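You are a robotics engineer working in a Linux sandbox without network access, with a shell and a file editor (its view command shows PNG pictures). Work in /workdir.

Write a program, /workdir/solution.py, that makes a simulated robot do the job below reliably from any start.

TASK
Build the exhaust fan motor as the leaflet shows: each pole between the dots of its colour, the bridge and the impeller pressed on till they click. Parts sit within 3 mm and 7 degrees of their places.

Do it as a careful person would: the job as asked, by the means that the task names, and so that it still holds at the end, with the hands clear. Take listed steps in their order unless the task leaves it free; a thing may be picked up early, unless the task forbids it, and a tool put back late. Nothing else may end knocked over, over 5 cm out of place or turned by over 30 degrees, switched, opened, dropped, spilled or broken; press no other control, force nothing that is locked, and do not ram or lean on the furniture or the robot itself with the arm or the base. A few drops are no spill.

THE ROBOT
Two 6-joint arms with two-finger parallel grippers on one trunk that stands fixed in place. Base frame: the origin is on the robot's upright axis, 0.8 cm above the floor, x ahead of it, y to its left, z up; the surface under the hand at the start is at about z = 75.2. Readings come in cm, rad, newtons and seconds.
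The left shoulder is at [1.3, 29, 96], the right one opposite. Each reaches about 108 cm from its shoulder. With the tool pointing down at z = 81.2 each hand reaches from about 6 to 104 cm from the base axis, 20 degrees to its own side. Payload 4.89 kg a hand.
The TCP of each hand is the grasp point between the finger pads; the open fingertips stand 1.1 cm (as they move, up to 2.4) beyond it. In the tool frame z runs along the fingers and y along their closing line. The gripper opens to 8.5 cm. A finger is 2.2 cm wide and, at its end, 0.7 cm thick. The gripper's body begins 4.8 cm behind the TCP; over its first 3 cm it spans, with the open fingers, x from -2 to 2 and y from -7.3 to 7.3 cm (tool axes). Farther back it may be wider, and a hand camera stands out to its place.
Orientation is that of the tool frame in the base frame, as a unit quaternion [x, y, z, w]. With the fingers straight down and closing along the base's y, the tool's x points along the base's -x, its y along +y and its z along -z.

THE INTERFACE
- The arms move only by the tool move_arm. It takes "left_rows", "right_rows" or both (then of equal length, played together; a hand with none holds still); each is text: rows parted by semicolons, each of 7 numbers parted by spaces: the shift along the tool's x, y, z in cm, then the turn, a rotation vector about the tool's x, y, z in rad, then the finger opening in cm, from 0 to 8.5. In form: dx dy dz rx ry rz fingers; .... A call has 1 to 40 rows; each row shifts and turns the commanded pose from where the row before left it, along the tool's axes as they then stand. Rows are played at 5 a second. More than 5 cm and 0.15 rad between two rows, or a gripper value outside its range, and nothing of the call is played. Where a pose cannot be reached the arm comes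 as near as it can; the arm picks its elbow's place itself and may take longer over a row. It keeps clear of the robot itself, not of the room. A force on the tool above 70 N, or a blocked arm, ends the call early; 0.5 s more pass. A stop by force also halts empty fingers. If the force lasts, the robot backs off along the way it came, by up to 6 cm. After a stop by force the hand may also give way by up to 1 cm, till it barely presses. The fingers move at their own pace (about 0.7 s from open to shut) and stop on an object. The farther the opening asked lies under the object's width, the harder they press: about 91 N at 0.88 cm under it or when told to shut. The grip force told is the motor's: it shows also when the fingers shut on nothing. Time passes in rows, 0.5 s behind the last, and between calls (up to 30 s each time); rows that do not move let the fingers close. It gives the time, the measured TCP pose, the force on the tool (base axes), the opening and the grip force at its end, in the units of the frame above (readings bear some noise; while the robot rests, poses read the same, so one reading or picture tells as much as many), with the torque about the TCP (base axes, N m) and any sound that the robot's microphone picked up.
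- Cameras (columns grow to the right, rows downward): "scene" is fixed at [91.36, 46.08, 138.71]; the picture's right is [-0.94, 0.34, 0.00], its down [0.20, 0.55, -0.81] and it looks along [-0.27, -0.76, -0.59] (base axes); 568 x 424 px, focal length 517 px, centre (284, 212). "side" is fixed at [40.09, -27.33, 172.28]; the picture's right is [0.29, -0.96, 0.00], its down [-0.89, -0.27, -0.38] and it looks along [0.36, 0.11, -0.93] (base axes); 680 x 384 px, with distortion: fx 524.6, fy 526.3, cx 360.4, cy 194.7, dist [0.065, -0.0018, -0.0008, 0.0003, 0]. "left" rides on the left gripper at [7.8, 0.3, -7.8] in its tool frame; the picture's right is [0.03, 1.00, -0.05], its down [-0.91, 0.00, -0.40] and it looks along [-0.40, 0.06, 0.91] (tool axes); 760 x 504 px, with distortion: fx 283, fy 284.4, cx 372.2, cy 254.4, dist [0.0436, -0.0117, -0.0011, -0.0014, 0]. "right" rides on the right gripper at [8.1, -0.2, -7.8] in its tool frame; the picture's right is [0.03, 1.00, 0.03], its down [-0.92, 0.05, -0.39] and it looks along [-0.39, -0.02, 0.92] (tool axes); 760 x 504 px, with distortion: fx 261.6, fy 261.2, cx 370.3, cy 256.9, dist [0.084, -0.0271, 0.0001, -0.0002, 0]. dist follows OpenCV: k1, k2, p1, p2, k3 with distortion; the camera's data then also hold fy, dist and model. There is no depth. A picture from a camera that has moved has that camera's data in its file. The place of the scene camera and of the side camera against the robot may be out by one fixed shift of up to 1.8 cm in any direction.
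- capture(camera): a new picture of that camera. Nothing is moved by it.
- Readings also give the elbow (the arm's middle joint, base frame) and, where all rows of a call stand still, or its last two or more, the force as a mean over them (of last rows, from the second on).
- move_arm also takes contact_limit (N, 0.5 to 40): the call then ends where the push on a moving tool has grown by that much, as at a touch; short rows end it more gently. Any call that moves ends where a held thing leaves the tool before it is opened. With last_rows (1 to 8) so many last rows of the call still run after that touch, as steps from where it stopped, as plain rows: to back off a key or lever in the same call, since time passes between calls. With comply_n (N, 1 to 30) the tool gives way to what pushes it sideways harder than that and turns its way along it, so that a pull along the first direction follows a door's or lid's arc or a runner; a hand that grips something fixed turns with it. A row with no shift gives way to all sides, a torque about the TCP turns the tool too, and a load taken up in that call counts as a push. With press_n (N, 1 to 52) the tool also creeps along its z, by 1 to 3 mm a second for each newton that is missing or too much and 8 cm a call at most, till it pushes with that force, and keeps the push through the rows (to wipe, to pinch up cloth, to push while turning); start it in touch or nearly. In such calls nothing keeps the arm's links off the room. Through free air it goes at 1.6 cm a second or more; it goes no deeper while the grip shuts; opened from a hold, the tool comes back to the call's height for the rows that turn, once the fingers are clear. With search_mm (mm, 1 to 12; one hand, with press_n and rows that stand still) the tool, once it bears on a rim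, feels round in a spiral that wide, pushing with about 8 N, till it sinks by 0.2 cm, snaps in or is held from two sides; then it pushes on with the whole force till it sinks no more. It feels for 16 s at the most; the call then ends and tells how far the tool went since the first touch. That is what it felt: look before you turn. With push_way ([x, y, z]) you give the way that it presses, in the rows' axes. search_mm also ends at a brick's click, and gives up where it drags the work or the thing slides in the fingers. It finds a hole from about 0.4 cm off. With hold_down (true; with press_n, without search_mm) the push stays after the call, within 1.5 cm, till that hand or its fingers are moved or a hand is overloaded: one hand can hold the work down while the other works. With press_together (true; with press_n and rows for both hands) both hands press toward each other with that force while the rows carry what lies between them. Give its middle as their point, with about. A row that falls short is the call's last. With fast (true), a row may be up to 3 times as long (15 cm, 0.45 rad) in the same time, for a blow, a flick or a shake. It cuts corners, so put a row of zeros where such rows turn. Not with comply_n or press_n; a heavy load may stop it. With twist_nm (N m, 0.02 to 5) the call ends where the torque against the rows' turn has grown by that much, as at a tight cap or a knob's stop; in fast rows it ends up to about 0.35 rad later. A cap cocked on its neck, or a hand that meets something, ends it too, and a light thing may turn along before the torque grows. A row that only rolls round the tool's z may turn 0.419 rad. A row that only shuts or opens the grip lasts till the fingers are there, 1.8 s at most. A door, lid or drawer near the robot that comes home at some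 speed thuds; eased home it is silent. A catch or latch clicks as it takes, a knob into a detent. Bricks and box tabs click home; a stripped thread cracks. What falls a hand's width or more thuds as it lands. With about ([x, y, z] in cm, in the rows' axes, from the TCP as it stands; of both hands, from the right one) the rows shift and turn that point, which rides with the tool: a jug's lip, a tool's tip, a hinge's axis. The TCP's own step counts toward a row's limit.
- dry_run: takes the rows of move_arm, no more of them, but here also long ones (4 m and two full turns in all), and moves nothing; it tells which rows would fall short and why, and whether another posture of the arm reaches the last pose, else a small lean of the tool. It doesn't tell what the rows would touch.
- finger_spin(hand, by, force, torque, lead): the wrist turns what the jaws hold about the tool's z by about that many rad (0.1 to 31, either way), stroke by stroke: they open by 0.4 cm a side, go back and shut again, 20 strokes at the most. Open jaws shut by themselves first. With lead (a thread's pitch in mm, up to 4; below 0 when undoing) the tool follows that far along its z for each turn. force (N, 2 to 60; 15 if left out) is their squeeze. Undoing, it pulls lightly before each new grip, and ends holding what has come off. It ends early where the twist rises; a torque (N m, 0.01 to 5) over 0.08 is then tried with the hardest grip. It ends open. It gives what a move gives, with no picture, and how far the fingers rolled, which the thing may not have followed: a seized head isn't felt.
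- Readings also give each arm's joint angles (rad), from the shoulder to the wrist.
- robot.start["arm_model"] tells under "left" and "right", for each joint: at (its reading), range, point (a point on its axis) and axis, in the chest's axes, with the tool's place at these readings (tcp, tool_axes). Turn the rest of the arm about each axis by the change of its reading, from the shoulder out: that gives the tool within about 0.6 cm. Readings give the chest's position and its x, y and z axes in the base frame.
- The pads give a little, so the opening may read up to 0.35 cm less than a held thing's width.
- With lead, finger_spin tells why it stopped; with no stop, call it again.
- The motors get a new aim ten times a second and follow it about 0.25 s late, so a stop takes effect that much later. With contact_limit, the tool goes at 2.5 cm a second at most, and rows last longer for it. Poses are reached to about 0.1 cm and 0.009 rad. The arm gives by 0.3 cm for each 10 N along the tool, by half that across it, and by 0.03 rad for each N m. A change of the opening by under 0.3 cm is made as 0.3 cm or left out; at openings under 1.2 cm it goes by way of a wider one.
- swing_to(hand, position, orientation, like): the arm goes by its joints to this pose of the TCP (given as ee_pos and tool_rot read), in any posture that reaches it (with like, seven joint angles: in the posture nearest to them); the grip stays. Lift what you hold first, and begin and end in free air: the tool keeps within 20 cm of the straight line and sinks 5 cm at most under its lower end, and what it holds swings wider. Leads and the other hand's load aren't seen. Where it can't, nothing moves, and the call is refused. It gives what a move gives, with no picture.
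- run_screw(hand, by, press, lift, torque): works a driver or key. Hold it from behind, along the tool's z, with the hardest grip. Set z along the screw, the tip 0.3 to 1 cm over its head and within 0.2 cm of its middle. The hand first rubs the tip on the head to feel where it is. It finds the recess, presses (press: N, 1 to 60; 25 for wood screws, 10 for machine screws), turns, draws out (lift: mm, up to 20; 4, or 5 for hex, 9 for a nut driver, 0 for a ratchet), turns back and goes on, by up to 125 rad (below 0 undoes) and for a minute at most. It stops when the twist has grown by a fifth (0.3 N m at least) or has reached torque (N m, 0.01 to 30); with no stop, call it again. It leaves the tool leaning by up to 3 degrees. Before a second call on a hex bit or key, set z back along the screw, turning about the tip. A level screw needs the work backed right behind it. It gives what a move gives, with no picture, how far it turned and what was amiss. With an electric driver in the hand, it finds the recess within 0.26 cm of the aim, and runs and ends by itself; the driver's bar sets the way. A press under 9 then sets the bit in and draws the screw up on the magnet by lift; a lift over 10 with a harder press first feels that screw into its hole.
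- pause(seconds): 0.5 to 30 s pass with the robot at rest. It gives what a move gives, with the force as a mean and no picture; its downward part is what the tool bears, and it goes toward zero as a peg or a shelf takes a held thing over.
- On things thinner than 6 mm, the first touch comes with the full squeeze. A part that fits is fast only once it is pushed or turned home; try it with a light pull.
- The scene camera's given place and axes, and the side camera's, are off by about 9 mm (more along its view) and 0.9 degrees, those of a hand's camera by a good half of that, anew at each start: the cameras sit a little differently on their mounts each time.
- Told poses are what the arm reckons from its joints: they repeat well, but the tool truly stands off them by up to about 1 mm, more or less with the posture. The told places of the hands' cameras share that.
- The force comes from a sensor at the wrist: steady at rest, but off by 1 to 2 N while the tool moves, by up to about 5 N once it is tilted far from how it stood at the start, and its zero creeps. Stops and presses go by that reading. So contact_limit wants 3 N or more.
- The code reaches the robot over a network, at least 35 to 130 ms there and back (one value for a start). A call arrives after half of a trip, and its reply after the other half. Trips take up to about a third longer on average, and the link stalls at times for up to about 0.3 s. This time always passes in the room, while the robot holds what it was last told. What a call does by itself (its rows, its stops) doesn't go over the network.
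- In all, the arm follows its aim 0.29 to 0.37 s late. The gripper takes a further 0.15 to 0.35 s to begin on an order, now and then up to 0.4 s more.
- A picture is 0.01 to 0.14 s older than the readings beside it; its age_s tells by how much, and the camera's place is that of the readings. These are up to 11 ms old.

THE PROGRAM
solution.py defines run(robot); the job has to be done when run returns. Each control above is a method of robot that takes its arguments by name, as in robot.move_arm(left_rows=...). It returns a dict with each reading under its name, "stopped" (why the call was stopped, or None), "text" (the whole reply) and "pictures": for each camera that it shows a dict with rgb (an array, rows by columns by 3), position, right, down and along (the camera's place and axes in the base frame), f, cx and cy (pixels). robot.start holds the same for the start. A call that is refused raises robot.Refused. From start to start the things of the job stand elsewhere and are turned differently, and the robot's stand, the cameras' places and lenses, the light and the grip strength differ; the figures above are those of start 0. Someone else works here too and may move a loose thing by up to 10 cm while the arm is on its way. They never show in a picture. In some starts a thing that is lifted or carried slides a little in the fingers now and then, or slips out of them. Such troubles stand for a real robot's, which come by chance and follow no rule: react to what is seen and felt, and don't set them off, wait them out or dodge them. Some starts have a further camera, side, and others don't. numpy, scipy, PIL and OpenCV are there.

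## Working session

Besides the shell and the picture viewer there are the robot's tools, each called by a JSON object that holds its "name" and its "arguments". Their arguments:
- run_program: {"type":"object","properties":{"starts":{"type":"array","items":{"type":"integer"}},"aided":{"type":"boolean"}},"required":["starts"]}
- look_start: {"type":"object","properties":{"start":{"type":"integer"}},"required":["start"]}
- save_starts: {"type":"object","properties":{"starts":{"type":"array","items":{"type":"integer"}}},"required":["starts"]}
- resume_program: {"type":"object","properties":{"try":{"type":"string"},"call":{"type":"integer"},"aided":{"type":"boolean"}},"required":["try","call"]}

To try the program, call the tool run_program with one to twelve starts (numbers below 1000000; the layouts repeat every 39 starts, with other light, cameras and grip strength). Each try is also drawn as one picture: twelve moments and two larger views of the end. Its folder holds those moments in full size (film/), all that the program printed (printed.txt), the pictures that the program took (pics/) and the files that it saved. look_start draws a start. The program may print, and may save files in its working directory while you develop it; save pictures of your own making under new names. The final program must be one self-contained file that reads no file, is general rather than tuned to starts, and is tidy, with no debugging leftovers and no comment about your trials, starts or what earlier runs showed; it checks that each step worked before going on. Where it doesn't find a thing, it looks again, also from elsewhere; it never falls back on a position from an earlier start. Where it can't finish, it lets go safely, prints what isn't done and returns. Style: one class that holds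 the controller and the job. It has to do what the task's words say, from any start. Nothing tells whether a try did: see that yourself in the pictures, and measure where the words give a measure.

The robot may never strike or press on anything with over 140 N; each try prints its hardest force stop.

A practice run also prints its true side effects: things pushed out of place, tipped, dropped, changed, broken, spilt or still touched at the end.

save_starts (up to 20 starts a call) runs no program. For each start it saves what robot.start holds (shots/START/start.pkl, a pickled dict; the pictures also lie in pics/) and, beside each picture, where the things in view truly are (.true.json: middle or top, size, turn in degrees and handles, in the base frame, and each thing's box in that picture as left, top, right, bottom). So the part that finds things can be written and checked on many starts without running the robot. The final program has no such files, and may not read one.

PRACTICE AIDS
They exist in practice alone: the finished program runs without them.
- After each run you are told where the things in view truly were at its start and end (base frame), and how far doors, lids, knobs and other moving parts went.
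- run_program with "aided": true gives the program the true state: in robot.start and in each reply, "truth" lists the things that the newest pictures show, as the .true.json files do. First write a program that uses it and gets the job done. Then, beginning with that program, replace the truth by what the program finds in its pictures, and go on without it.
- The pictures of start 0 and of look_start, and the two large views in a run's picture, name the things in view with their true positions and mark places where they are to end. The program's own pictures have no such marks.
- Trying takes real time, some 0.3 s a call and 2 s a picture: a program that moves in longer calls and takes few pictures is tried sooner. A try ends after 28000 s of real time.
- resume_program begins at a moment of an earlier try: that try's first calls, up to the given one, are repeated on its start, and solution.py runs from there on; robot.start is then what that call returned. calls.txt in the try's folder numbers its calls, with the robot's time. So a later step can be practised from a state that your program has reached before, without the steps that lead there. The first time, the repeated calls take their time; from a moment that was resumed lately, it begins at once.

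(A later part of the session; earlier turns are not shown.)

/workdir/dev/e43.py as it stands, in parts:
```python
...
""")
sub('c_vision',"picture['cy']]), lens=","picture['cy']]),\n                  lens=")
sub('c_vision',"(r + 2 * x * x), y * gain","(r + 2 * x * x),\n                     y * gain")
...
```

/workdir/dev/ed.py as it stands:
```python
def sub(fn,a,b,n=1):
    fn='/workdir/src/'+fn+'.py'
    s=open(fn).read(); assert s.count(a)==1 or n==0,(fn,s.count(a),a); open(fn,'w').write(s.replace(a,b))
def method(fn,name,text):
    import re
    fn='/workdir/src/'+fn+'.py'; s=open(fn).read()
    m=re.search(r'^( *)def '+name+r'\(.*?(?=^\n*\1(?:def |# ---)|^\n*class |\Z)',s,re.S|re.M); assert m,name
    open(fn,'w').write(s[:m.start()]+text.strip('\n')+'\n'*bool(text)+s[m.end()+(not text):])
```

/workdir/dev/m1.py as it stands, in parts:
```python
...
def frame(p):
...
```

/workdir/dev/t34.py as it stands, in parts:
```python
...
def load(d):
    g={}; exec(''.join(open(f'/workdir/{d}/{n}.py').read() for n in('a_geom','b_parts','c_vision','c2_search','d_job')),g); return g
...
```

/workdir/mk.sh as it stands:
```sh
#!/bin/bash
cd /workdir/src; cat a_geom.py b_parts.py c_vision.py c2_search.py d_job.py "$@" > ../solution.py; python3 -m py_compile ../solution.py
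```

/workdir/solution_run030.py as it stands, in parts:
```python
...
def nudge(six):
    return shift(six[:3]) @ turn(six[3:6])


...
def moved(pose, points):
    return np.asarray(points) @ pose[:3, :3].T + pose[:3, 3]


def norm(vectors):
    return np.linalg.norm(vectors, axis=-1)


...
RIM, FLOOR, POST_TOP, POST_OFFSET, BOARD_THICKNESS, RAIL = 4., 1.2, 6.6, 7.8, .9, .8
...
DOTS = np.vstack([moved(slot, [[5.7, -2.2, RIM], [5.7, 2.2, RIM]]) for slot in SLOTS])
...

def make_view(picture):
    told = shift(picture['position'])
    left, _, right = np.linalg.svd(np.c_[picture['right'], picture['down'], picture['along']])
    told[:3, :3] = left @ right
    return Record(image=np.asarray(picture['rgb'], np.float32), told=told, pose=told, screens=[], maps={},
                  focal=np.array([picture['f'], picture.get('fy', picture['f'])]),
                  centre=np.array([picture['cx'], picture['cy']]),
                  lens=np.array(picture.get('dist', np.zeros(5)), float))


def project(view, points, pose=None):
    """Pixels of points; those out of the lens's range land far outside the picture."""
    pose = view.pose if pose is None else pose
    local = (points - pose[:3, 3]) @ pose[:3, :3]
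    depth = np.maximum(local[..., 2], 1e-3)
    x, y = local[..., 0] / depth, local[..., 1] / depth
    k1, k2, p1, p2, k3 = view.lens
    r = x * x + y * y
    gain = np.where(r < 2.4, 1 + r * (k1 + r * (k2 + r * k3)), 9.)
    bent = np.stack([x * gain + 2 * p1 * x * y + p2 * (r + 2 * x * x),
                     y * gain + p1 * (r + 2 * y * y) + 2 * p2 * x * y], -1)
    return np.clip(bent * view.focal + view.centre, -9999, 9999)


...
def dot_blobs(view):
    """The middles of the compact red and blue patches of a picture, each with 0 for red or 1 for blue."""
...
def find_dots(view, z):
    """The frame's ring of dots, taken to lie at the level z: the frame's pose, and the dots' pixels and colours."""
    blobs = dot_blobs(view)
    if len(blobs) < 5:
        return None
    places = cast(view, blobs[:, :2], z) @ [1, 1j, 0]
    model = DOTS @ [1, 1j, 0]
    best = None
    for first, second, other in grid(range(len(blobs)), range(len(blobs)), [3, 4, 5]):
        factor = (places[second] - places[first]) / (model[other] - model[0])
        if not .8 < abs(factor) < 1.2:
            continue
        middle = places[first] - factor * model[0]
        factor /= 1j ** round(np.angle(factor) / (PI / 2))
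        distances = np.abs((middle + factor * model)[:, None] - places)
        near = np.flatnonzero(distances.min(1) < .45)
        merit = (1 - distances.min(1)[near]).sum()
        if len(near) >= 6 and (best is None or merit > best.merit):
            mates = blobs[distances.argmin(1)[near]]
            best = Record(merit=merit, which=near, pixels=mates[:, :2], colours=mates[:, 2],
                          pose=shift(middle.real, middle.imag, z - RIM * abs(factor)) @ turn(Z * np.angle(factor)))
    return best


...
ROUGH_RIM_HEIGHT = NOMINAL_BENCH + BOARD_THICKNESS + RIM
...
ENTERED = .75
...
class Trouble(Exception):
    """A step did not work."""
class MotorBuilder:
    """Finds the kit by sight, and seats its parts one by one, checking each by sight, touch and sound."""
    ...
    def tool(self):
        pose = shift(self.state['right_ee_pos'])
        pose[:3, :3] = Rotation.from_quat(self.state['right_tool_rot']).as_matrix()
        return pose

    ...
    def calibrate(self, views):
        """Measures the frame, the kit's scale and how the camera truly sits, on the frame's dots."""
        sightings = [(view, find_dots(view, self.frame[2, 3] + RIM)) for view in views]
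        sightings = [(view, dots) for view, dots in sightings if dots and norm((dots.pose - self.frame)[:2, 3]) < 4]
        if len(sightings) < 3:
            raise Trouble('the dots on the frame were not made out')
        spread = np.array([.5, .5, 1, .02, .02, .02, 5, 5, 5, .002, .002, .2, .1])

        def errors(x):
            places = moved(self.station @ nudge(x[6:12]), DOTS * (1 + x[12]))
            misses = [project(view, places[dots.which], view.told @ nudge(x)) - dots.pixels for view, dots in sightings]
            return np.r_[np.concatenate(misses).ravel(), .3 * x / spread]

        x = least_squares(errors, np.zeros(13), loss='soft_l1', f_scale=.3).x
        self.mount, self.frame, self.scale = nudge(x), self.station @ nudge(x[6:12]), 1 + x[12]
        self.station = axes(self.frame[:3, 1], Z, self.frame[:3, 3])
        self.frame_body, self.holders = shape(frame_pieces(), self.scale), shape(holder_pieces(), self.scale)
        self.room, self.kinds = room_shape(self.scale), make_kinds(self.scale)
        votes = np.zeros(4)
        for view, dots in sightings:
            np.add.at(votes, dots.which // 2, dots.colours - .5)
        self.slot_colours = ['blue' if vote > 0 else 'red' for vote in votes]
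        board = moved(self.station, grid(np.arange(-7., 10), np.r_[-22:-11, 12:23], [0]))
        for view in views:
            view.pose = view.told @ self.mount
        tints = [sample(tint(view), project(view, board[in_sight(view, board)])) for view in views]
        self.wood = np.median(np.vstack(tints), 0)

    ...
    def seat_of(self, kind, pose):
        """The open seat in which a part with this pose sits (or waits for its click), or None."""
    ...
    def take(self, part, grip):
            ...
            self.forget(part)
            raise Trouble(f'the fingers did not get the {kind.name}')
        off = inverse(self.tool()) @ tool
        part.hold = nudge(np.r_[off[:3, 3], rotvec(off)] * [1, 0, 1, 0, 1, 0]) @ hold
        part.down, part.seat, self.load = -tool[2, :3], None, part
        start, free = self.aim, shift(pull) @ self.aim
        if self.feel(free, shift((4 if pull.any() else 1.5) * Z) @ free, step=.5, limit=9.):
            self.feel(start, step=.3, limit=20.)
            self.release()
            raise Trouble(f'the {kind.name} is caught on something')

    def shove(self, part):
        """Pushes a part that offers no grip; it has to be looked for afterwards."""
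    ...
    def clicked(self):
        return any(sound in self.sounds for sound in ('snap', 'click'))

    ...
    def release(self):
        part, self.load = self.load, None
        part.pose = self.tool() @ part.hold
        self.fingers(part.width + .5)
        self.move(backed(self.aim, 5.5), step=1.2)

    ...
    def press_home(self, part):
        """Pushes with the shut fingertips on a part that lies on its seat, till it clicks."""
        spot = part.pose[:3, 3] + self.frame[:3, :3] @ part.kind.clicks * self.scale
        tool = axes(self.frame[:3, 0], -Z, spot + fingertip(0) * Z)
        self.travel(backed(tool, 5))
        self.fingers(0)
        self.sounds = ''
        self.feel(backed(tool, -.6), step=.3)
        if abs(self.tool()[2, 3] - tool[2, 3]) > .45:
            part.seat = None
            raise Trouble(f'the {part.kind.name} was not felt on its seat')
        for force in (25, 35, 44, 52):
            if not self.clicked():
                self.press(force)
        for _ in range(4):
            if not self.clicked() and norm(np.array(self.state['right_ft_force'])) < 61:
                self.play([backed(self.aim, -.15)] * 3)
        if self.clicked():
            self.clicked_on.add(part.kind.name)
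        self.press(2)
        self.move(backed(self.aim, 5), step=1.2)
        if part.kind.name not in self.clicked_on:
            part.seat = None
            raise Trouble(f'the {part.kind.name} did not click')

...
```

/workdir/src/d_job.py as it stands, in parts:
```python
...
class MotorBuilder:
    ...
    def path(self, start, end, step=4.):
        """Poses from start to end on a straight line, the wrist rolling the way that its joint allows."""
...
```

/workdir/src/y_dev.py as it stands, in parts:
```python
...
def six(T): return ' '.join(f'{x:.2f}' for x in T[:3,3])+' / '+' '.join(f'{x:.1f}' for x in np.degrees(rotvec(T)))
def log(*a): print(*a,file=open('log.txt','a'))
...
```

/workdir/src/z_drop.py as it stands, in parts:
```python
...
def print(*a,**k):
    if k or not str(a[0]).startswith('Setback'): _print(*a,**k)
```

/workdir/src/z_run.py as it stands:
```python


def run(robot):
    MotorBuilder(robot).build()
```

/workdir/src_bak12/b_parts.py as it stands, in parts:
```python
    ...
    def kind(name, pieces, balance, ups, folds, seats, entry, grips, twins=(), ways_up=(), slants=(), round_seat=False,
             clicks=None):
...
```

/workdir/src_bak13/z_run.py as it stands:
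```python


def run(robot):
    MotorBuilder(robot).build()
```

```bash
cd /workdir && n=$(grep -n "== press_home" runs/031_start3120/log.txt | head -1 | cut -d: -f1); sed -n "$((n-12)),$((n+32))p" runs/031_start3120/log.txt | grep -v "fit take_stock\|fit review" | cut -c1-220; echo; grep "seated\|held" runs/031_start3120/log.txt | head -22 | cut -c1-70
```

```text
   fit measure_hold bridge [194] d -0.00 0.01 0.03 / -0.0 -0.0 0.6 share 0.27
   fit measure_hold bridge [194] d 0.05 -0.01 -0.02 / 0.5 -0.2 0.4 share 0.27
   fit measure_hold bridge [194] d 0.10 0.00 0.04 / -0.1 -0.3 0.1 share 0.39
   fit measure_hold bridge [194] d 0.12 -0.00 0.07 / -0.2 -0.3 0.1 share 0.38
   fit follow_frame frame [194] d -0.00 0.06 -0.00 / -0.0 -0.0 0.1 share 0.80
  #196 t436.6 {'contact_limit': 5.0} at [75.76, -22.57, 84.86] off 0.00 F [-0.4, -0.6, 0.9] g 2.64 45.2 ["stopped in row 31 (right hand): CONTACT"]
   err -0.05 -0.02 0.16 / 0.2 -0.3 -0.2
  #197 t438.5 {'press_n': 9} at [75.77, -22.59, 84.81] off 0.00 F [-0.9, 0.5, 6.8] g 2.64 45.5 []
  #198 t440.4 {'press_n': 2} at [75.78, -22.57, 84.87] off 0.00 F [-0.2, -0.5, 1.2] g 2.64 45.3 []
   fit check_seated bridge [201] d -0.05 -0.00 0.03 / 0.7 -0.2 -0.2 share 0.94
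   fit check_seated bridge [201] d -0.01 -0.01 -0.03 / 0.3 -0.1 -0.0 share 0.93
  seated 0 -0.05 -0.00 0.03 / 0.7 -0.2 -0.2
== press_home #201 bridge expect tool z 85.44 part over seat 0.04 frame z 75.75 scale 1.021
  #204 t456.8 {'contact_limit': 5.0} at [75.53, -19.61, 85.91] off 0.00 F [0.6, -0.3, 1.4] g 0.0 36.8 ["stopped in row 18 (right hand): CONTACT"]
!! SETBACK 204 the bridge was not felt on its seat
   fit follow_frame frame [208] d -0.01 -0.04 0.00 / 0.0 -0.0 -0.0 share 0.82
== take bridge #212 from 0.14 0.03 6.81 / -0.3 0.0 -0.2 seat 0 c1.3 w2.66 o3.9 tip[ 0.   0.  -0.1] t0/1 r-1.6/-1.6
   fit take bridge [214] d -0.02 0.07 0.01 / 0.0 -0.0 0.0 share 0.76
  #215 t479.7 {'contact_limit': 5.0} at [75.78, -22.59, 84.73] off 0.06 F [0.3, -0.7, 0.0] g 3.84 0.1 []
  #217 t482.7 {'contact_limit': 9.0} at [75.65, -22.61, 84.76] off 0.00 F [2.3, 0.6, 0.7] g 2.64 38.7 ["stopped in row 3 (right hand): CONTACT"]
  #218 t483.6 {'contact_limit': 20.0} at [75.71, -22.56, 84.73] off 0.07 F [0.4, -0.7, 0.2] g 2.64 37.9 []
!! SETBACK 220 the bridge is caught on something
   fit follow_frame frame [224] d 0.02 -0.01 0.01 / 0.0 -0.0 -0.0 share 0.84
== take bridge #228 from 0.09 0.09 6.86 / -0.3 -0.1 -0.1 seat 0 c3.2 w2.66 o3.9 tip[-0.   0.  -0.1] t0/1 r-1.6/-1.6
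   fit take bridge [230] d 0.01 0.05 0.00 / 0.0 -0.0 0.0 share 0.87
  #231 t508.8 {'contact_limit': 5.0} at [75.79, -22.49, 84.82] off 0.06 F [0.7, 0.1, 1.0] g 3.84 0.1 []
  #233 t512.0 {'contact_limit': 9.0} at [75.68, -22.5, 84.85] off 0.00 F [1.6, -1.0, 0.7] g 2.64 38.9 ["stopped in row 3 (right hand): CONTACT"]
  #234 t512.9 {'contact_limit': 20.0} at [75.72, -22.49, 84.84] off 0.04 F [-0.1, -2.2, 0.9] g 2.64 39.4 []
!! SETBACK 236 the bridge is caught on something
   fit follow_frame frame [240] d -0.01 0.02 0.01 / 0.0 -0.0 -0.0 share 0.85
== take bridge #244 from 0.11 0.09 6.88 / -0.2 -0.1 -0.1 seat 0 c4.7 w2.66 o3.9 tip[-0.   0.  -0.1] t0/1 r-1.6/-1.6
   fit take bridge [246] d 0.00 0.04 0.00 / 0.0 -0.0 -0.0 share 0.86
  #247 t538.2 {'contact_limit': 5.0} at [75.7, -22.53, 84.77] off 0.08 F [0.2, -0.3, 0.5] g 3.84 0.0 []

  held 1.85 23.2
   fit check_seated blue pole [49] d 0.05 -0.07 0.01 / -0.1 -0.8 -0.2 
   fit check_seated blue pole [49] d 0.05 -0.00 -0.01 / -0.3 -0.8 -0.2
  seated 0 0.05 -0.07 0.01 / -0.1 -0.8 -0.2
  held 1.85 22.8
   fit check_seated red pole [65] d 0.02 0.01 0.00 / -0.0 0.1 0.3 shar
   fit check_seated red pole [65] d 0.02 0.02 0.00 / -0.1 -0.0 0.3 sha
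  seated 1 0.02 0.01 0.00 / -0.0 0.1 0.3
  held 1.85 23.1
   fit check_seated red pole [81] d 0.06 -0.02 -0.01 / 0.2 -1.1 0.3 sh
   fit check_seated red pole [81] d 0.03 0.01 -0.00 / 0.2 -1.0 0.2 sha
  seated 3 0.06 -0.02 -0.01 / 0.2 -1.1 0.3
  held 1.85 23.2
   fit check_seated blue pole [97] d -0.00 -0.04 -0.02 / 0.3 0.3 -0.5 
   fit check_seated blue pole [97] d -0.02 0.00 0.00 / 0.1 0.2 -0.2 sh
  seated 2 -0.00 -0.04 -0.02 / 0.3 0.3 -0.5
  held 0.41 42.0
   fit check_seated separator [115] d -0.02 0.03 -0.01 / -0.5 -0.2 1.1
   fit check_seated separator [115] d -0.03 0.04 -0.01 / -0.5 -0.3 0.9
  seated 1 -0.02 0.03 -0.01 / -0.5 -0.2 1.1
  held 0.41 41.6
   fit check_seated separator [131] d -0.03 -0.04 -0.01 / 0.5 -0.3 -0.
```

```bash
cd /workdir && python - <<'EOF'
import glob,re,pickle,numpy as np,os
out={'bridge':[],'impeller':[]}
for d in sorted(glob.glob('runs/0[12]*_start*')):
    if not os.path.exists(d+'/log.txt'): continue
    L=open(d+'/log.txt').read().split('\n')
    for i,l in enumerate(L[:-2]):
        m=re.match(r'   fit check_seated (bridge|impeller) \[(\d+)\]',l)
        if m and L[i+1].startswith('  seated 0') and 'g 0.0' in L[i+2] and 'contact_limit' in L[i+2]:
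            f=f'{d}/v{int(m[2]):04d}.pkl'
            if not os.path.exists(f): continue
            me=pickle.load(open(f,'rb'))['me']
            z=float(re.search(r'at \[.*?, .*?, (.*?)\]',L[i+2])[1]); dz=float(L[i+1].split()[4])
            h={'bridge':6.6+.58,'impeller':8.5+2.76}[m[1]]
            out[m[1]].append(round(float(z-(me['frame'][2,3]+h*me['scale']+2.35+dz)),2))
for k,v in out.items(): print(k,sorted(v))
EOF
cat runs/*/log.txt | grep -o "heard[^]'\"]*" | sed 's/[0-9.]\+/N/g' | sort | uniq -c | sort -rn | head -20; grep -n "sounds\|clicked" src/d_job.py
```

```text
bridge [-0.0, 0.02, 0.02, 0.03, 0.06, 0.07, 0.08, 0.1, 0.11, 0.11, 0.11, 0.12, 0.12, 0.12, 0.13, 0.14, 0.14]
impeller [0.19, 0.21, 0.21, 0.22, 0.22, 0.22, 0.23, 0.24, 0.24, 0.24, 0.25, 0.26, 0.29, 0.29, 0.3, 0.3, 0.3, 0.31, 0.33]
     61 heard: snap
     25 heard: thud
      2 heard: pop
62:        self.sounds = ''
73:        self.clicked_on = set()
135:            self.sounds += heard
139:                self.clicked_on.clear()
755:    def clicked(self):
756:        return any(sound in self.sounds for sound in ('snap', 'click'))
762:        self.sounds = ''
777:        if into_seat and self.clicked():
778:            self.clicked_on.add(kind.name)
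804:        self.sounds = ''
810:            if not self.clicked():
813:            if not self.clicked() and norm(np.array(self.state['right_ft_force'])) < 61:
815:        if self.clicked():
816:            self.clicked_on.add(part.kind.name)
819:        if part.kind.name not in self.clicked_on:
827:        if np.hypot(x, y) > 7 or z > RIM + .7 or self.clicked_on or not any(layers):
891:            elif self.kinds[name].clicks and name not in self.clicked_on:
892:                left.append(f'{name} not clicked on')
907:                self.clicked_on.discard(part.kind.name)
```

```bash
cd /workdir && python - <<'EOF'
import glob,re,pickle,numpy as np,os,json
np.set_printoptions(precision=2,suppress=True)
def truez(lay):
    for d in glob.glob('shots/*'):
        if int(d.split('/')[1])%39==lay:
            for j in glob.glob(d+'/pics/*.true.json'):
                T=json.load(open(j)); T=T if isinstance(T,list) else next(v for v in T.values() if isinstance(v,list))
                for t in T:
                    if t['name']=='red wound pole': return t['centre'][2]-t['size'][2]/2, t['size'][2]/4
for d in sorted(glob.glob('runs/02[25]_start*')+glob.glob('runs/031*')):
    fs=sorted(glob.glob(d+'/v*.pkl'))
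    if len(fs)<30: continue
    me=pickle.load(open(fs[25],'rb'))['me']; z,k=truez(int(d.split('start')[1])%39)
    errs=[float(l.split()[3]) for l in open(d+'/log.txt') if l.startswith('   err')]
    print(d[5:],'frame z - true %.2f'%(me['frame'][2,3]-z),'scale %.3f/%.3f'%(me['scale'],k),'mount',me['mount'][:3,3],'median felt %.2f'%np.median(errs))
EOF
```

```text
022_start15 frame z - true 0.06 scale 1.016/1.025 mount [-0.42  0.19 -0.29] median felt 0.04
022_start16 frame z - true 0.10 scale 1.007/1.000 mount [-0.75  0.15  0.25] median felt 0.01
022_start17 frame z - true 0.01 scale 1.022/1.025 mount [-0.05 -0.01  0.94] median felt 0.04
022_start20 frame z - true -0.01 scale 1.021/1.025 mount [-0.26  0.75  0.17] median felt 0.01
022_start21 frame z - true -0.03 scale 0.948/0.950 mount [-0.19 -0.05  0.23] median felt 0.01
025_start101 frame z - true 0.03 scale 1.031/1.025 mount [ 0.15 -0.19 -0.2 ] median felt -0.01
025_start105 frame z - true -0.06 scale 1.032/1.025 mount [0.19 0.2  0.56] median felt 0.02
025_start109 frame z - true 0.01 scale 1.024/1.025 mount [-0.25  0.35  0.54] median felt -0.03
025_start113 frame z - true -0.03 scale 1.022/1.025 mount [-1.13  0.04  0.13] median felt -0.01
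025_start121 frame z - true -0.05 scale 1.021/1.025 mount [-0.25  0.15 -0.46] median felt -0.02
025_start128 frame z - true 0.10 scale 1.022/1.025 mount [-0.31  0.18 -0.21] median felt 0.01
025_start138 frame z - true -0.01 scale 0.947/0.950 mount [0.32 0.21 0.51] median felt 0.00
025_start19 frame z - true 0.03 scale 1.021/1.025 mount [-0.23  0.38 -0.74] median felt 0.01
031_start3120 frame z - true -0.31 scale 1.021/1.025 mount [-0.05  0.21 -0.4 ] median felt -0.03
```

```bash
cd /workdir/dev && cat > t40.py <<'EOF'
from lib import *
from PIL import Image
def truez(lay):
    for d in glob.glob('/workdir/shots/*'):
        if int(d.split('/')[-1])%39==lay:
            for j in glob.glob(d+'/pics/*.true.json'):
                T=json.load(open(j)); T=T if isinstance(T,list) else next(v for v in T.values() if isinstance(v,list))
                for t in T:
                    if t['name']=='red wound pole': return t['centre'][2]-t['size'][2]/2
st=pickle.load(open('/workdir/shots/0/start.pkl','rb'))
def load(d):
    V=[]
    for j in sorted(glob.glob(d+'/pics/*_right.json'))[1:13]:
        p=json.load(open(j)); p['rgb']=np.array(Image.open(j[:-4]+'png').convert('RGB')); V.append(make_view(p))
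    return V
if __name__=='__main__':
  for d in sorted(glob.glob('/workdir/runs/02[789]_start*')+glob.glob('/workdir/runs/030_start*')):
    s=MotorBuilder(Record(start=st)); V=load(d)
    f=next(filter(None,(find_dots(v,ROUGH_RIM_HEIGHT) for v in V)))
    s.station=s.frame=f.pose; s.calibrate(V[:4]); z1=s.frame[2,3]
    for v in V: v.pose=v.told@s.mount
    D=[find_dots(v,s.frame[2,3]+RIM) for v in V]
    s.calibrate(V); z=truez(int(d.split('start')[1])%39)
    r=[norm(project(v,moved(s.frame,DOTS*s.scale)[x.which])-x.pixels).max() if x else 0 for v,x in zip(V,D)]
    print(d[14:],'dz %.2f -> %.2f'%(z1-z,s.frame[2,3]-z),''.join(str(len(x.which)) if x else '-' for x in D),'res %.1f'%max(r))
EOF
python t40.py
```

```text
027_start217 dz -0.39 -> -0.02 888888-868-- res 0.4
027_start220 dz 0.16 -> -0.03 888888-888-- res 3.4
027_start221 dz -0.27 -> -0.01 888888-8-7-- res 0.5
027_start223 dz 0.12 -> -0.02 888888-777-7 res 7.0
027_start225 dz 0.30 -> 0.02 788888-767-- res 1.3
027_start227 dz 0.09 -> -0.03 888888-87767 res 4.1
028_start228 dz 0.01 -> 0.06 888888-88768 res 3.5
028_start229 dz 0.37 -> 0.09 888888-878-6 res 0.5
028_start231 dz -0.07 -> 0.03 688888-878-7 res 5.7
028_start232 dz -1.00 -> 0.02 888888-7-8-- res 2.7
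028_start233 dz -0.61 -> -0.08 888888-878-6 res 3.9
028_start4711 dz 0.16 -> -0.02 888888-867-6 res 6.6
029_start1037 dz 0.00 -> -0.08 888888-87767 res 3.8
029_start15873 dz 0.08 -> 0.03 888888-867-- res 0.8
029_start164528 dz -0.08 -> 0.03 788888-878-6 res 2.3
029_start2586 dz -0.08 -> -0.04 888888-868-7 res 0.6
029_start28461 dz 0.19 -> -0.00 688888-878-7 res 3.1
029_start307781 dz 0.25 -> -0.06 888888-88867 res 4.5
029_start482930 dz 0.20 -> -0.03 888888-86767 res 4.6
029_start53219 dz -0.25 -> -0.05 888888-87768 res 2.5
029_start655104 dz -0.31 -> 0.01 888888-8-7-6 res 0.7
029_start7342 dz -0.20 -> -0.01 888888-868-7 res 7.4
029_start90417 dz 0.29 -> 0.03 888888-878-6 res 5.1
029_start918273 dz 0.12 -> 0.02 888888-888-6 res 4.2
030_start3120 dz -0.20 -> -0.34 888888-8-767 res 7.5
030_start3161 dz -0.00 -> 0.03 888888-868-6 res 8.8
030_start3202 dz 0.08 -> -0.02 888888-8-868 res 2.4
030_start3243 dz -0.73 -> -0.09 888888-88868 res 1.5
030_start3284 dz 0.57 -> -0.01 888888-877-7 res 2.1
030_start3325 dz 0.05 -> -0.01 888888-868-6 res 5.7
030_start3366 dz -0.17 -> -0.00 888888-668-6 res 4.3
030_start3407 dz 0.42 -> -0.06 888888-87868 res 3.7
030_start3448 dz -0.23 -> 0.04 888888-877-6 res 1.9
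030_start3490 dz -0.33 -> -0.18 788888-768-7 res 3.4
030_start3534 dz 0.15 -> 0.01 888888-8-8-6 res 3.7
030_start482930 dz 0.42 -> -0.01 888888-86768 res 7.5
```

```bash
cd /workdir/dev && cat > e45.py <<'EOF'
from ed import *
sub('d_job', """        x = least_squares(errors, np.zeros(13), loss='soft_l1', f_scale=.3).x
""", """        x = np.zeros(13)
        for loss in ('soft_l1', 'cauchy'):
            x = least_squares(errors, x, loss=loss, f_scale=.3).x
""")
EOF
python e45.py && python t40.py | awk '{printf "%s %s; ", substr($1,10), $5; s+=$5*$5; n++} END {print "\nrms", sqrt(s/n)}'
cat > t41.py <<'EOF'
from t40 import *
for d in ('030_start3120','030_start3490'):
    s=MotorBuilder(Record(start=st)); V=load('/workdir/runs/'+d)
    s.station=s.frame=find_dots(V[0],ROUGH_RIM_HEIGHT).pose; s.calibrate(V[:4])
    for v in V: v.pose=v.told@s.mount
    D=[find_dots(v,s.frame[2,3]+RIM) for v in V]; s.calibrate(V)
    ages=[json.load(open(j))['age_s'] for j in sorted(glob.glob('/workdir/runs/'+d+'/pics/*_right.json'))[1:13]]
    print(d,six(s.mount),s.scale)
    for v,x,a in zip(V,D,ages):
        if x:
            r=project(v,moved(s.frame,DOTS*s.scale)[x.which])-x.pixels; print('  ',a,np.median(r,0).round(2),norm(r).round(1))
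EOF
python t41.py
```

```text
217 -0.02; 220 -0.03; 221 -0.01; 223 -0.02; 225 0.02; 227 -0.03; 228 0.06; 229 0.09; 231 0.03; 232 0.02; 233 -0.08; 4711 -0.02; 1037 -0.08; 15873 0.04; 164528 0.03; 2586 -0.04; 28461 0.00; 307781 -0.05; 482930 -0.03; 53219 -0.05; 655104 0.01; 7342 -0.01; 90417 0.03; 918273 0.02; 3120 -0.35; 3161 0.03; 3202 -0.02; 3243 -0.08; 3284 -0.00; 3325 -0.01; 3366 -0.00; 3407 -0.06; 3448 0.03; 3490 -0.18; 3534 0.01; 482930 -0.02; 
rms 0.076103
030_start3120 [-0.083  0.241 -0.424 -0.014  0.004  0.01 ] 1.0203501440126481
   0.039 [ 0.03 -1.05] [1.6 1.6 0.9 0.5 0.4 0.8 1.2 1.7]
   0.035 [-0.12 -0.06] [0.3 0.2 0.3 0.1 0.4 0.3 0.3 0.9]
   0.036 [ 0.76 -0.41] [2.1 1.7 0.5 0.5 0.8 0.9 1.1 1.7]
   0.02 [ 0.12 -0.87] [2.5 1.9 0.8 0.3 0.4 0.4 1.3 2.3]
   0.048 [0.15 1.89] [2.2 1.9 2.  1.9 1.5 1.6 2.3 2.6]
   0.037 [0.37 1.85] [2.8 2.  1.4 1.7 1.7 1.8 2.4 2.8]
   0.037 [0.76 0.16] [1.8 1.4 1.4 0.8 2.  1.2 0.9 2. ]
   0.035 [-0.76  0.47] [3.8 2.8 1.2 0.6 0.5 0.5 2.7]
   0.042 [-0.54 -0.15] [7.5 3.8 0.2 0.3 1.6 3.8]
   0.042 [-0.98 -0.08] [3.1 3.6 2.1 0.4 0.3 0.7 1.6]
030_start3490 [ 0.535 -0.229 -0.603 -0.005  0.     0.008] 1.021597453124454
   0.019 [-0.03  0.08] [0.  0.2 0.2 0.2 0.1 0.1 0.2]
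   0.034 [-0.11  0.08] [0.3 0.2 0.1 0.  0.2 0.  0.2 0.2]
   0.019 [ 0.17 -0.27] [0.4 0.4 0.5 0.3 0.2 0.2 0.2 0.4]
   0.032 [0.08 0.13] [0.2 0.3 0.2 0.1 0.  0.1 0.2 0.2]
   0.029 [-0.59  0.08] [0.8 0.8 0.6 0.5 0.3 0.4 0.7 0.6]
   0.046 [ 0.07 -0.1 ] [0.2 0.3 0.2 0.2 0.  0.2 0.3 0.2]
   0.033 [0.   0.01] [0.  0.1 0.  0.  0.1 0.1 0.1]
   0.034 [ 0.09 -0.  ] [0.  0.  0.2 0.1 0.1 0.3]
   0.051 [-0.2  -0.01] [0.3 0.2 0.4 0.4 0.2 0.  0.8 0.1]
   0.05 [ 0.12 -0.14] [0.4 0.2 3.5 0.1 0.2 0.1 0.1]
```

```bash
cd /workdir && cat runs/030_start3120/pics/003_right.json; echo; cat runs/030_start3490/pics/003_right.json; echo; python - <<'EOF'
import glob,json,collections
from PIL import Image
seen={}
for j in glob.glob('runs/*/pics/000_right.json')+glob.glob('shots/*/pics/*_right.json'):
    m=json.load(open(j)); seen[(m['f'],m['cx'])]=(m.get('model'),Image.open(j[:-4]+'png').size,m['f'],m.get('dist'),j.split('/')[1])
print(collections.Counter((v[0],v[1]) for v in seen.values()))
R=[v for v in seen.values() if v[3]]
for key in (lambda v:v[2],lambda v:v[3][0],lambda v:v[3][1]):
    R.sort(key=key); print([v[2:] for v in R[:2]+R[-2:]])
EOF
```

```text
{"position": [50.86, -27.25, 110.88], "right": [-0.0865, 0.9962, -0.015], "down": [0.8133, 0.0793, 0.5764], "along": [0.5754, 0.0377, -0.817], "f": 247.8, "cx": 383.7, "cy": 249.0, "fy": 247.8, "dist": [0.0316, -0.009, 0.0002, 0.0003, 0], "model": "radial", "age_s": 0.039}
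{"position": [51.68, -27.43, 110.71], "right": [0.0153, 0.9999, 0.0059], "down": [0.8887, -0.0163, 0.4582], "along": [0.4582, -0.0018, -0.8889], "f": 267.1, "cx": 365.7, "cy": 260.1, "fy": 267.6, "dist": [0.0204, -0.0067, -0.001, -0.0009, 0], "model": "radial", "age_s": 0.019}
Counter({('radial', (760, 504)): 115})
[(228.1, [0.0921, -0.0066, 0.0015, -0.0005, 0], '22'), (228.5, [0.0541, 0.0011, 0.0023, 0.0001, 0], '29'), (317.6, [0.0833, -0.0437, 0.0013, 0.001, 0], '19'), (331.3, [0.0456, -0.0367, 0.001, 0.0008, 0], '027_start221')]
[(289.0, [0.0191, -0.0093, 0.0005, 0.0006, 0], '030_start3325'), (267.1, [0.0204, -0.0067, -0.001, -0.0009, 0], '030_start3490'), (285.3, [0.0971, -0.0234, 0.0002, -0.0001, 0], '26'), (261.2, [0.0986, -0.0247, 0.0003, 0.0003, 0], '030_start3284')]
[(317.6, [0.0833, -0.0437, 0.0013, 0.001, 0], '19'), (295.2, [0.0856, -0.039, -0.0006, 0.0003, 0], '112'), (285.5, [0.0221, 0.0058, 0.0016, -0.0003, 0], '113'), (258.7, [0.029, 0.0152, 0.0015, 0.0006, 0], '028_start229')]
```

```bash
cd /workdir/dev && cat > t42.py <<'EOF'
from t40 import *
import copy
rows=[]
for d in sorted(glob.glob('/workdir/runs/02[789]_start*')+glob.glob('/workdir/runs/03[01]_start*')):
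    s=MotorBuilder(Record(start=st)); V=load(d)
    s.station=s.frame=next(filter(None,(find_dots(v,ROUGH_RIM_HEIGHT) for v in V))).pose; s.calibrate(V[:4])
    for v in V: v.pose=v.told@s.mount
    S=[(v,x) for v in V for x in [find_dots(v,s.frame[2,3]+RIM)] if x]; s.calibrate(V)
    z=truez(int(d.split('start')[1])%39)
    spread=np.array([.5,.5,1,.02,.02,.02,5,5,5,.002,.002,.2,.1,.02,5,5,.02])
    def err(x):
        P=moved(s.station@nudge(x[6:12]),DOTS*(1+x[12])); m=[]
        for v,dots in S:
            w=Record(focal=v.focal*(1+x[13]),centre=v.centre+x[14:16],lens=v.lens+[x[16],0,0,0,0])
            m.append(project(w,P[dots.which],v.told@nudge(x))-dots.pixels)
        return np.r_[np.concatenate(m).ravel(),.3*x/spread]
    r0=np.median(np.concatenate([norm(project(v,moved(s.frame,DOTS*s.scale)[x.which])-x.pixels) for v,x in S]))
    x=least_squares(err,np.zeros(17),loss='soft_l1',f_scale=.3,x_scale=spread).x
    r1=np.median(norm(err(x)[:-17].reshape(-1,2)))
    rows.append((r0,'%s res %.2f -> %.2f dz %.2f -> %.2f  f %+.3f c %s k1 %+.3f'%(d[23:],r0,r1,s.frame[2,3]-z,s.station[2,3]+x[8]-z,x[13],x[14:16].round(1),x[16]),s.frame[2,3]-z,s.station[2,3]+x[8]-z))
rows.sort(reverse=True)
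for r in rows[:9]+rows[-2:]: print(r[1])
print('rms',np.sqrt(np.mean(np.array([r[2:] for r in rows])**2,0)),'max',np.abs([r[2:] for r in rows]).max(0))
EOF
python t42.py
```

```text
3120 res 1.47 -> 2.62 dz -0.35 -> -0.64  f +0.000 c [-0.  -0.6] k1 -0.000
3120 res 0.92 -> 1.46 dz -0.29 -> -0.73  f +0.001 c [-0.1 -0.8] k1 +0.000
223 res 0.27 -> 0.27 dz -0.02 -> -0.02  f -0.001 c [-0.3 -1.5] k1 -0.000
233 res 0.26 -> 0.21 dz -0.08 -> -0.08  f -0.004 c [-0.8 -1.4] k1 +0.000
15873 res 0.23 -> 0.24 dz 0.04 -> 0.02  f +0.004 c [-0.3  0.8] k1 +0.001
164528 res 0.22 -> 0.18 dz 0.03 -> 0.03  f -0.001 c [-0.4 -1. ] k1 +0.001
4711 res 0.22 -> 0.24 dz -0.02 -> -0.02  f +0.003 c [-0.2 -0.5] k1 +0.000
3243 res 0.22 -> 0.22 dz -0.08 -> -0.08  f -0.002 c [ 0.1 -0.7] k1 -0.001
3161 res 0.22 -> 0.22 dz 0.03 -> 0.02  f +0.006 c [ 0.  -0.5] k1 +0.002
221 res 0.15 -> 0.13 dz -0.01 -> -0.01  f +0.001 c [-0.2 -0.4] k1 -0.001
3448 res 0.13 -> 0.13 dz 0.03 -> 0.04  f +0.001 c [-0.2 -0.2] k1 -0.000
rms [0.089 0.167] max [0.347 0.731]
```

```bash
cd /workdir/dev && cat > t43.py <<'EOF'
import lib
from t40 import *
_ls=lib.least_squares
def ls(*a,**k):
    r=_ls(*a,**k); print('    ',k.get('loss'),'status',r.status,'nfev',r.nfev,'cost %.1f'%r.cost); return r
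lib.least_squares=ls
for d in ('030_start3120','030_start3490','030_start3448'):
    print(d); s=MotorBuilder(Record(start=st)); V=load('/workdir/runs/'+d)
    s.station=s.frame=find_dots(V[0],ROUGH_RIM_HEIGHT).pose; s.calibrate(V[:4])
    for v in V: v.pose=v.told@s.mount
    s.calibrate(V)
EOF
python t43.py
cat > e46.py <<'EOF'
from ed import *
sub('d_job', "for loss in ('soft_l1', 'cauchy'):", "for loss, pixels in (('linear', 1.), ('soft_l1', 1.), ('soft_l1', .3)):")
sub('d_job', "loss=loss, f_scale=.3).x", "loss=loss, f_scale=pixels).x")
EOF
python e46.py; echo AFTER; python t43.py | head -7; time python t40.py | awk '{printf "%s %s/%s; ", substr($1,10), $3, $5; s+=$5*$5; n++} END {print "\nrms", sqrt(s/n)}'
```

```text
030_start3120
     soft_l1 status 2 nfev 30 cost 0.3
     cauchy status 2 nfev 6 cost 0.3
     soft_l1 status 3 nfev 43 cost 34.1
     cauchy status 3 nfev 16 cost 12.8
030_start3490
     soft_l1 status 2 nfev 26 cost 0.6
     cauchy status 2 nfev 4 cost 0.6
     soft_l1 status 2 nfev 31 cost 3.5
     cauchy status 2 nfev 5 cost 2.2
030_start3448
     soft_l1 status 2 nfev 31 cost 0.3
     cauchy status 2 nfev 9 cost 0.3
     soft_l1 status 2 nfev 17 cost 2.2
     cauchy status 2 nfev 4 cost 1.4
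AFTER
030_start3120
     linear status 2 nfev 6 cost 0.4
     soft_l1 status 2 nfev 4 cost 0.4
     soft_l1 status 2 nfev 3 cost 0.3
     linear status 3 nfev 45 cost 210.7
     soft_l1 status 3 nfev 33 cost 110.7
     soft_l1 status 3 nfev 33 cost 47.1
217 -0.39/-0.02; 220 0.16/-0.03; 221 -0.27/-0.01; 223 0.12/-0.02; 225 0.30/0.02; 227 0.09/-0.03; 228 0.01/0.06; 229 0.37/0.09; 231 -0.07/0.03; 232 -1.00/0.02; 233 -0.61/-0.08; 4711 0.16/-0.02; 1037 0.00/-0.08; 15873 0.08/0.03; 164528 -0.08/0.03; 2586 -0.08/-0.04; 28461 0.19/-0.00; 307781 0.25/-0.06; 482930 0.20/-0.03; 53219 -0.25/-0.05; 655104 -0.31/0.01; 7342 -0.20/-0.01; 90417 0.29/0.03; 918273 0.12/0.02; 3120 -0.20/-0.33; 3161 -0.00/0.03; 3202 0.08/-0.02; 3243 -0.73/-0.09; 3284 0.57/-0.01; 3325 0.05/-0.01; 3366 -0.17/-0.00; 3407 0.42/-0.06; 3448 -0.23/0.04; 3490 -0.33/-0.18; 3534 0.15/0.01; 482930 0.42/-0.01; 
rms 0.0740683
real	1m56.510s
user	1m56.630s
sys	0m0.997s
```

```bash
cd /workdir/dev && cat > e47.py <<'EOF'
from ed import *
sub('d_job', """        x = np.zeros(13)
        for loss, pixels in (('linear', 1.), ('soft_l1', 1.), ('soft_l1', .3)):
            x = least_squares(errors, x, loss=loss, f_scale=pixels).x
""", """        x = least_squares(errors, np.zeros(13), loss='soft_l1', f_scale=.3).x
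""")
sub('c_vision', """    blobs = dot_blobs(view)
    if len(blobs) < 5:""", """    blobs = dot_blobs(view)
    blobs = blobs[norm((blobs[:, :2] - view.centre) / view.focal) < .88 * LENS_RANGE]
    if len(blobs) < 5:""")
sub('c_vision', "np.where(r < 2.4, ", "np.where(r < LENS_RANGE ** 2, ")
sub('c_vision', """def make_view(picture):""", """# How far from a picture's centre the lens's formula holds, in focal lengths.
LENS_RANGE = 1.55


def make_view(picture):""")
EOF
python e47.py && python t43.py | head -3 && python t41.py | head -11 && python t40.py | awk '{printf "%s %s; ", substr($1,10), $5; s+=$5*$5; n++} END {print "\nrms", sqrt(s/n)}'
```

```text
030_start3120
     soft_l1 status 2 nfev 30 cost 0.3
     soft_l1 status 2 nfev 21 cost 1.5
030_start3120 [-0.028  0.428 -0.607 -0.01   0.002  0.009] 1.0176430674081798
   0.039 [0.39 0.03] [0.3 0.3 0.4 0.2 0.4 0.5 0.5 0.4]
   0.035 [ 0.07 -0.12] [0.3 0.1 0.2 0.3 0.1 0.1 0.3 0.1]
   0.036 [0.03 0.14] [0.1 0.  0.3 0.3 0.2 0.2 0.1 0.1]
   0.02 [ 0.03 -0.14] [0.1 0.  0.3 0.2 0.2 0.1 0.2 0.3]
   0.048 [-0.12  0.06] [0.2 0.1 0.1 0.4 0.2 0.2 0.2 0.1]
   0.037 [ 0.01 -0.01] [0.1 0.1 0.3 0.4 0.2 0.1 0.1 0.2]
   0.037 [-0.1  -0.04] [0.  0.  0.1 0.1 0.4 0.2 0.2 0.1]
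   0.035 [ 0.04 -0.03] [0.1 0.2 0.1 0.1 0.1 0.1 0.2]
   0.042 [-0.14  0.13] [0.2 0.1 0.2 0.2 0.2 0.2 0.2]
030_start3490 [ 0.529 -0.23  -0.607 -0.006  0.     0.009] 1.0214564601051486
217 -0.02; 220 -0.03; 221 -0.01; 223 -0.02; 225 0.02; 227 -0.04; 228 0.06; 229 0.09; 231 0.03; 232 0.02; 233 -0.08; 4711 -0.02; 1037 -0.09; 15873 0.03; 164528 0.03; 2586 -0.04; 28461 -0.00; 307781 -0.05; 482930 -0.03; 53219 -0.05; 655104 0.01; 7342 -0.01; 90417 0.03; 918273 0.02; 3120 0.02; 3161 0.03; 3202 -0.02; 3243 -0.09; 3284 -0.01; 3325 -0.01; 3366 -0.00; 3407 -0.06; 3448 0.04; 3490 -0.18; 3534 0.01; 482930 -0.01; 
rms 0.0500833
```

```bash
cd /workdir/dev && cat > e48.py <<'EOF'
from ed import *
sub('d_job', """        if abs(self.tool()[2, 3] - tool[2, 3]) > .45:
""", """        if not (self.clicked() or -.45 < (self.tool() - tool)[2, 3] < ENTERED):
""")
sub('d_job', """            self.release()
            raise Trouble(f'the {kind.name} is caught on something')""", """            self.release()
            part.seat = self.seat_of(kind, pose)
            raise Trouble(f'the {kind.name} is caught on something')""")
sub('d_job', """        if into_seat and self.clicked():
            self.clicked_on.add(kind.name)
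        self.release()
""", """        self.release()
        if into_seat and self.clicked():
            self.clicked_on.add(kind.name)
""")
EOF
python e48.py && cd .. && ./mk.sh z_run.py && diff solution_run030.py solution.py; awk 'length>120' solution.py | wc -l; rm -rf src_bak14; cp -r src src_bak14
```

```text
447a448,451
> # How far from a picture's centre the lens's formula holds, in focal lengths.
> LENS_RANGE = 1.55
> 
> 
466c470
<     gain = np.where(r < 2.4, 1 + r * (k1 + r * (k2 + r * k3)), 9.)
---
>     gain = np.where(r < LENS_RANGE ** 2, 1 + r * (k1 + r * (k2 + r * k3)), 9.)
598a603
>     blobs = blobs[norm((blobs[:, :2] - view.centre) / view.focal) < .88 * LENS_RANGE]
1433a1439
>             part.seat = self.seat_of(kind, pose)
1516a1523
>         self.release()
1519d1525
<         self.release()
1546c1552
<         if abs(self.tool()[2, 3] - tool[2, 3]) > .45:
---
>         if not (self.clicked() or -.45 < (self.tool() - tool)[2, 3] < ENTERED):
0
```

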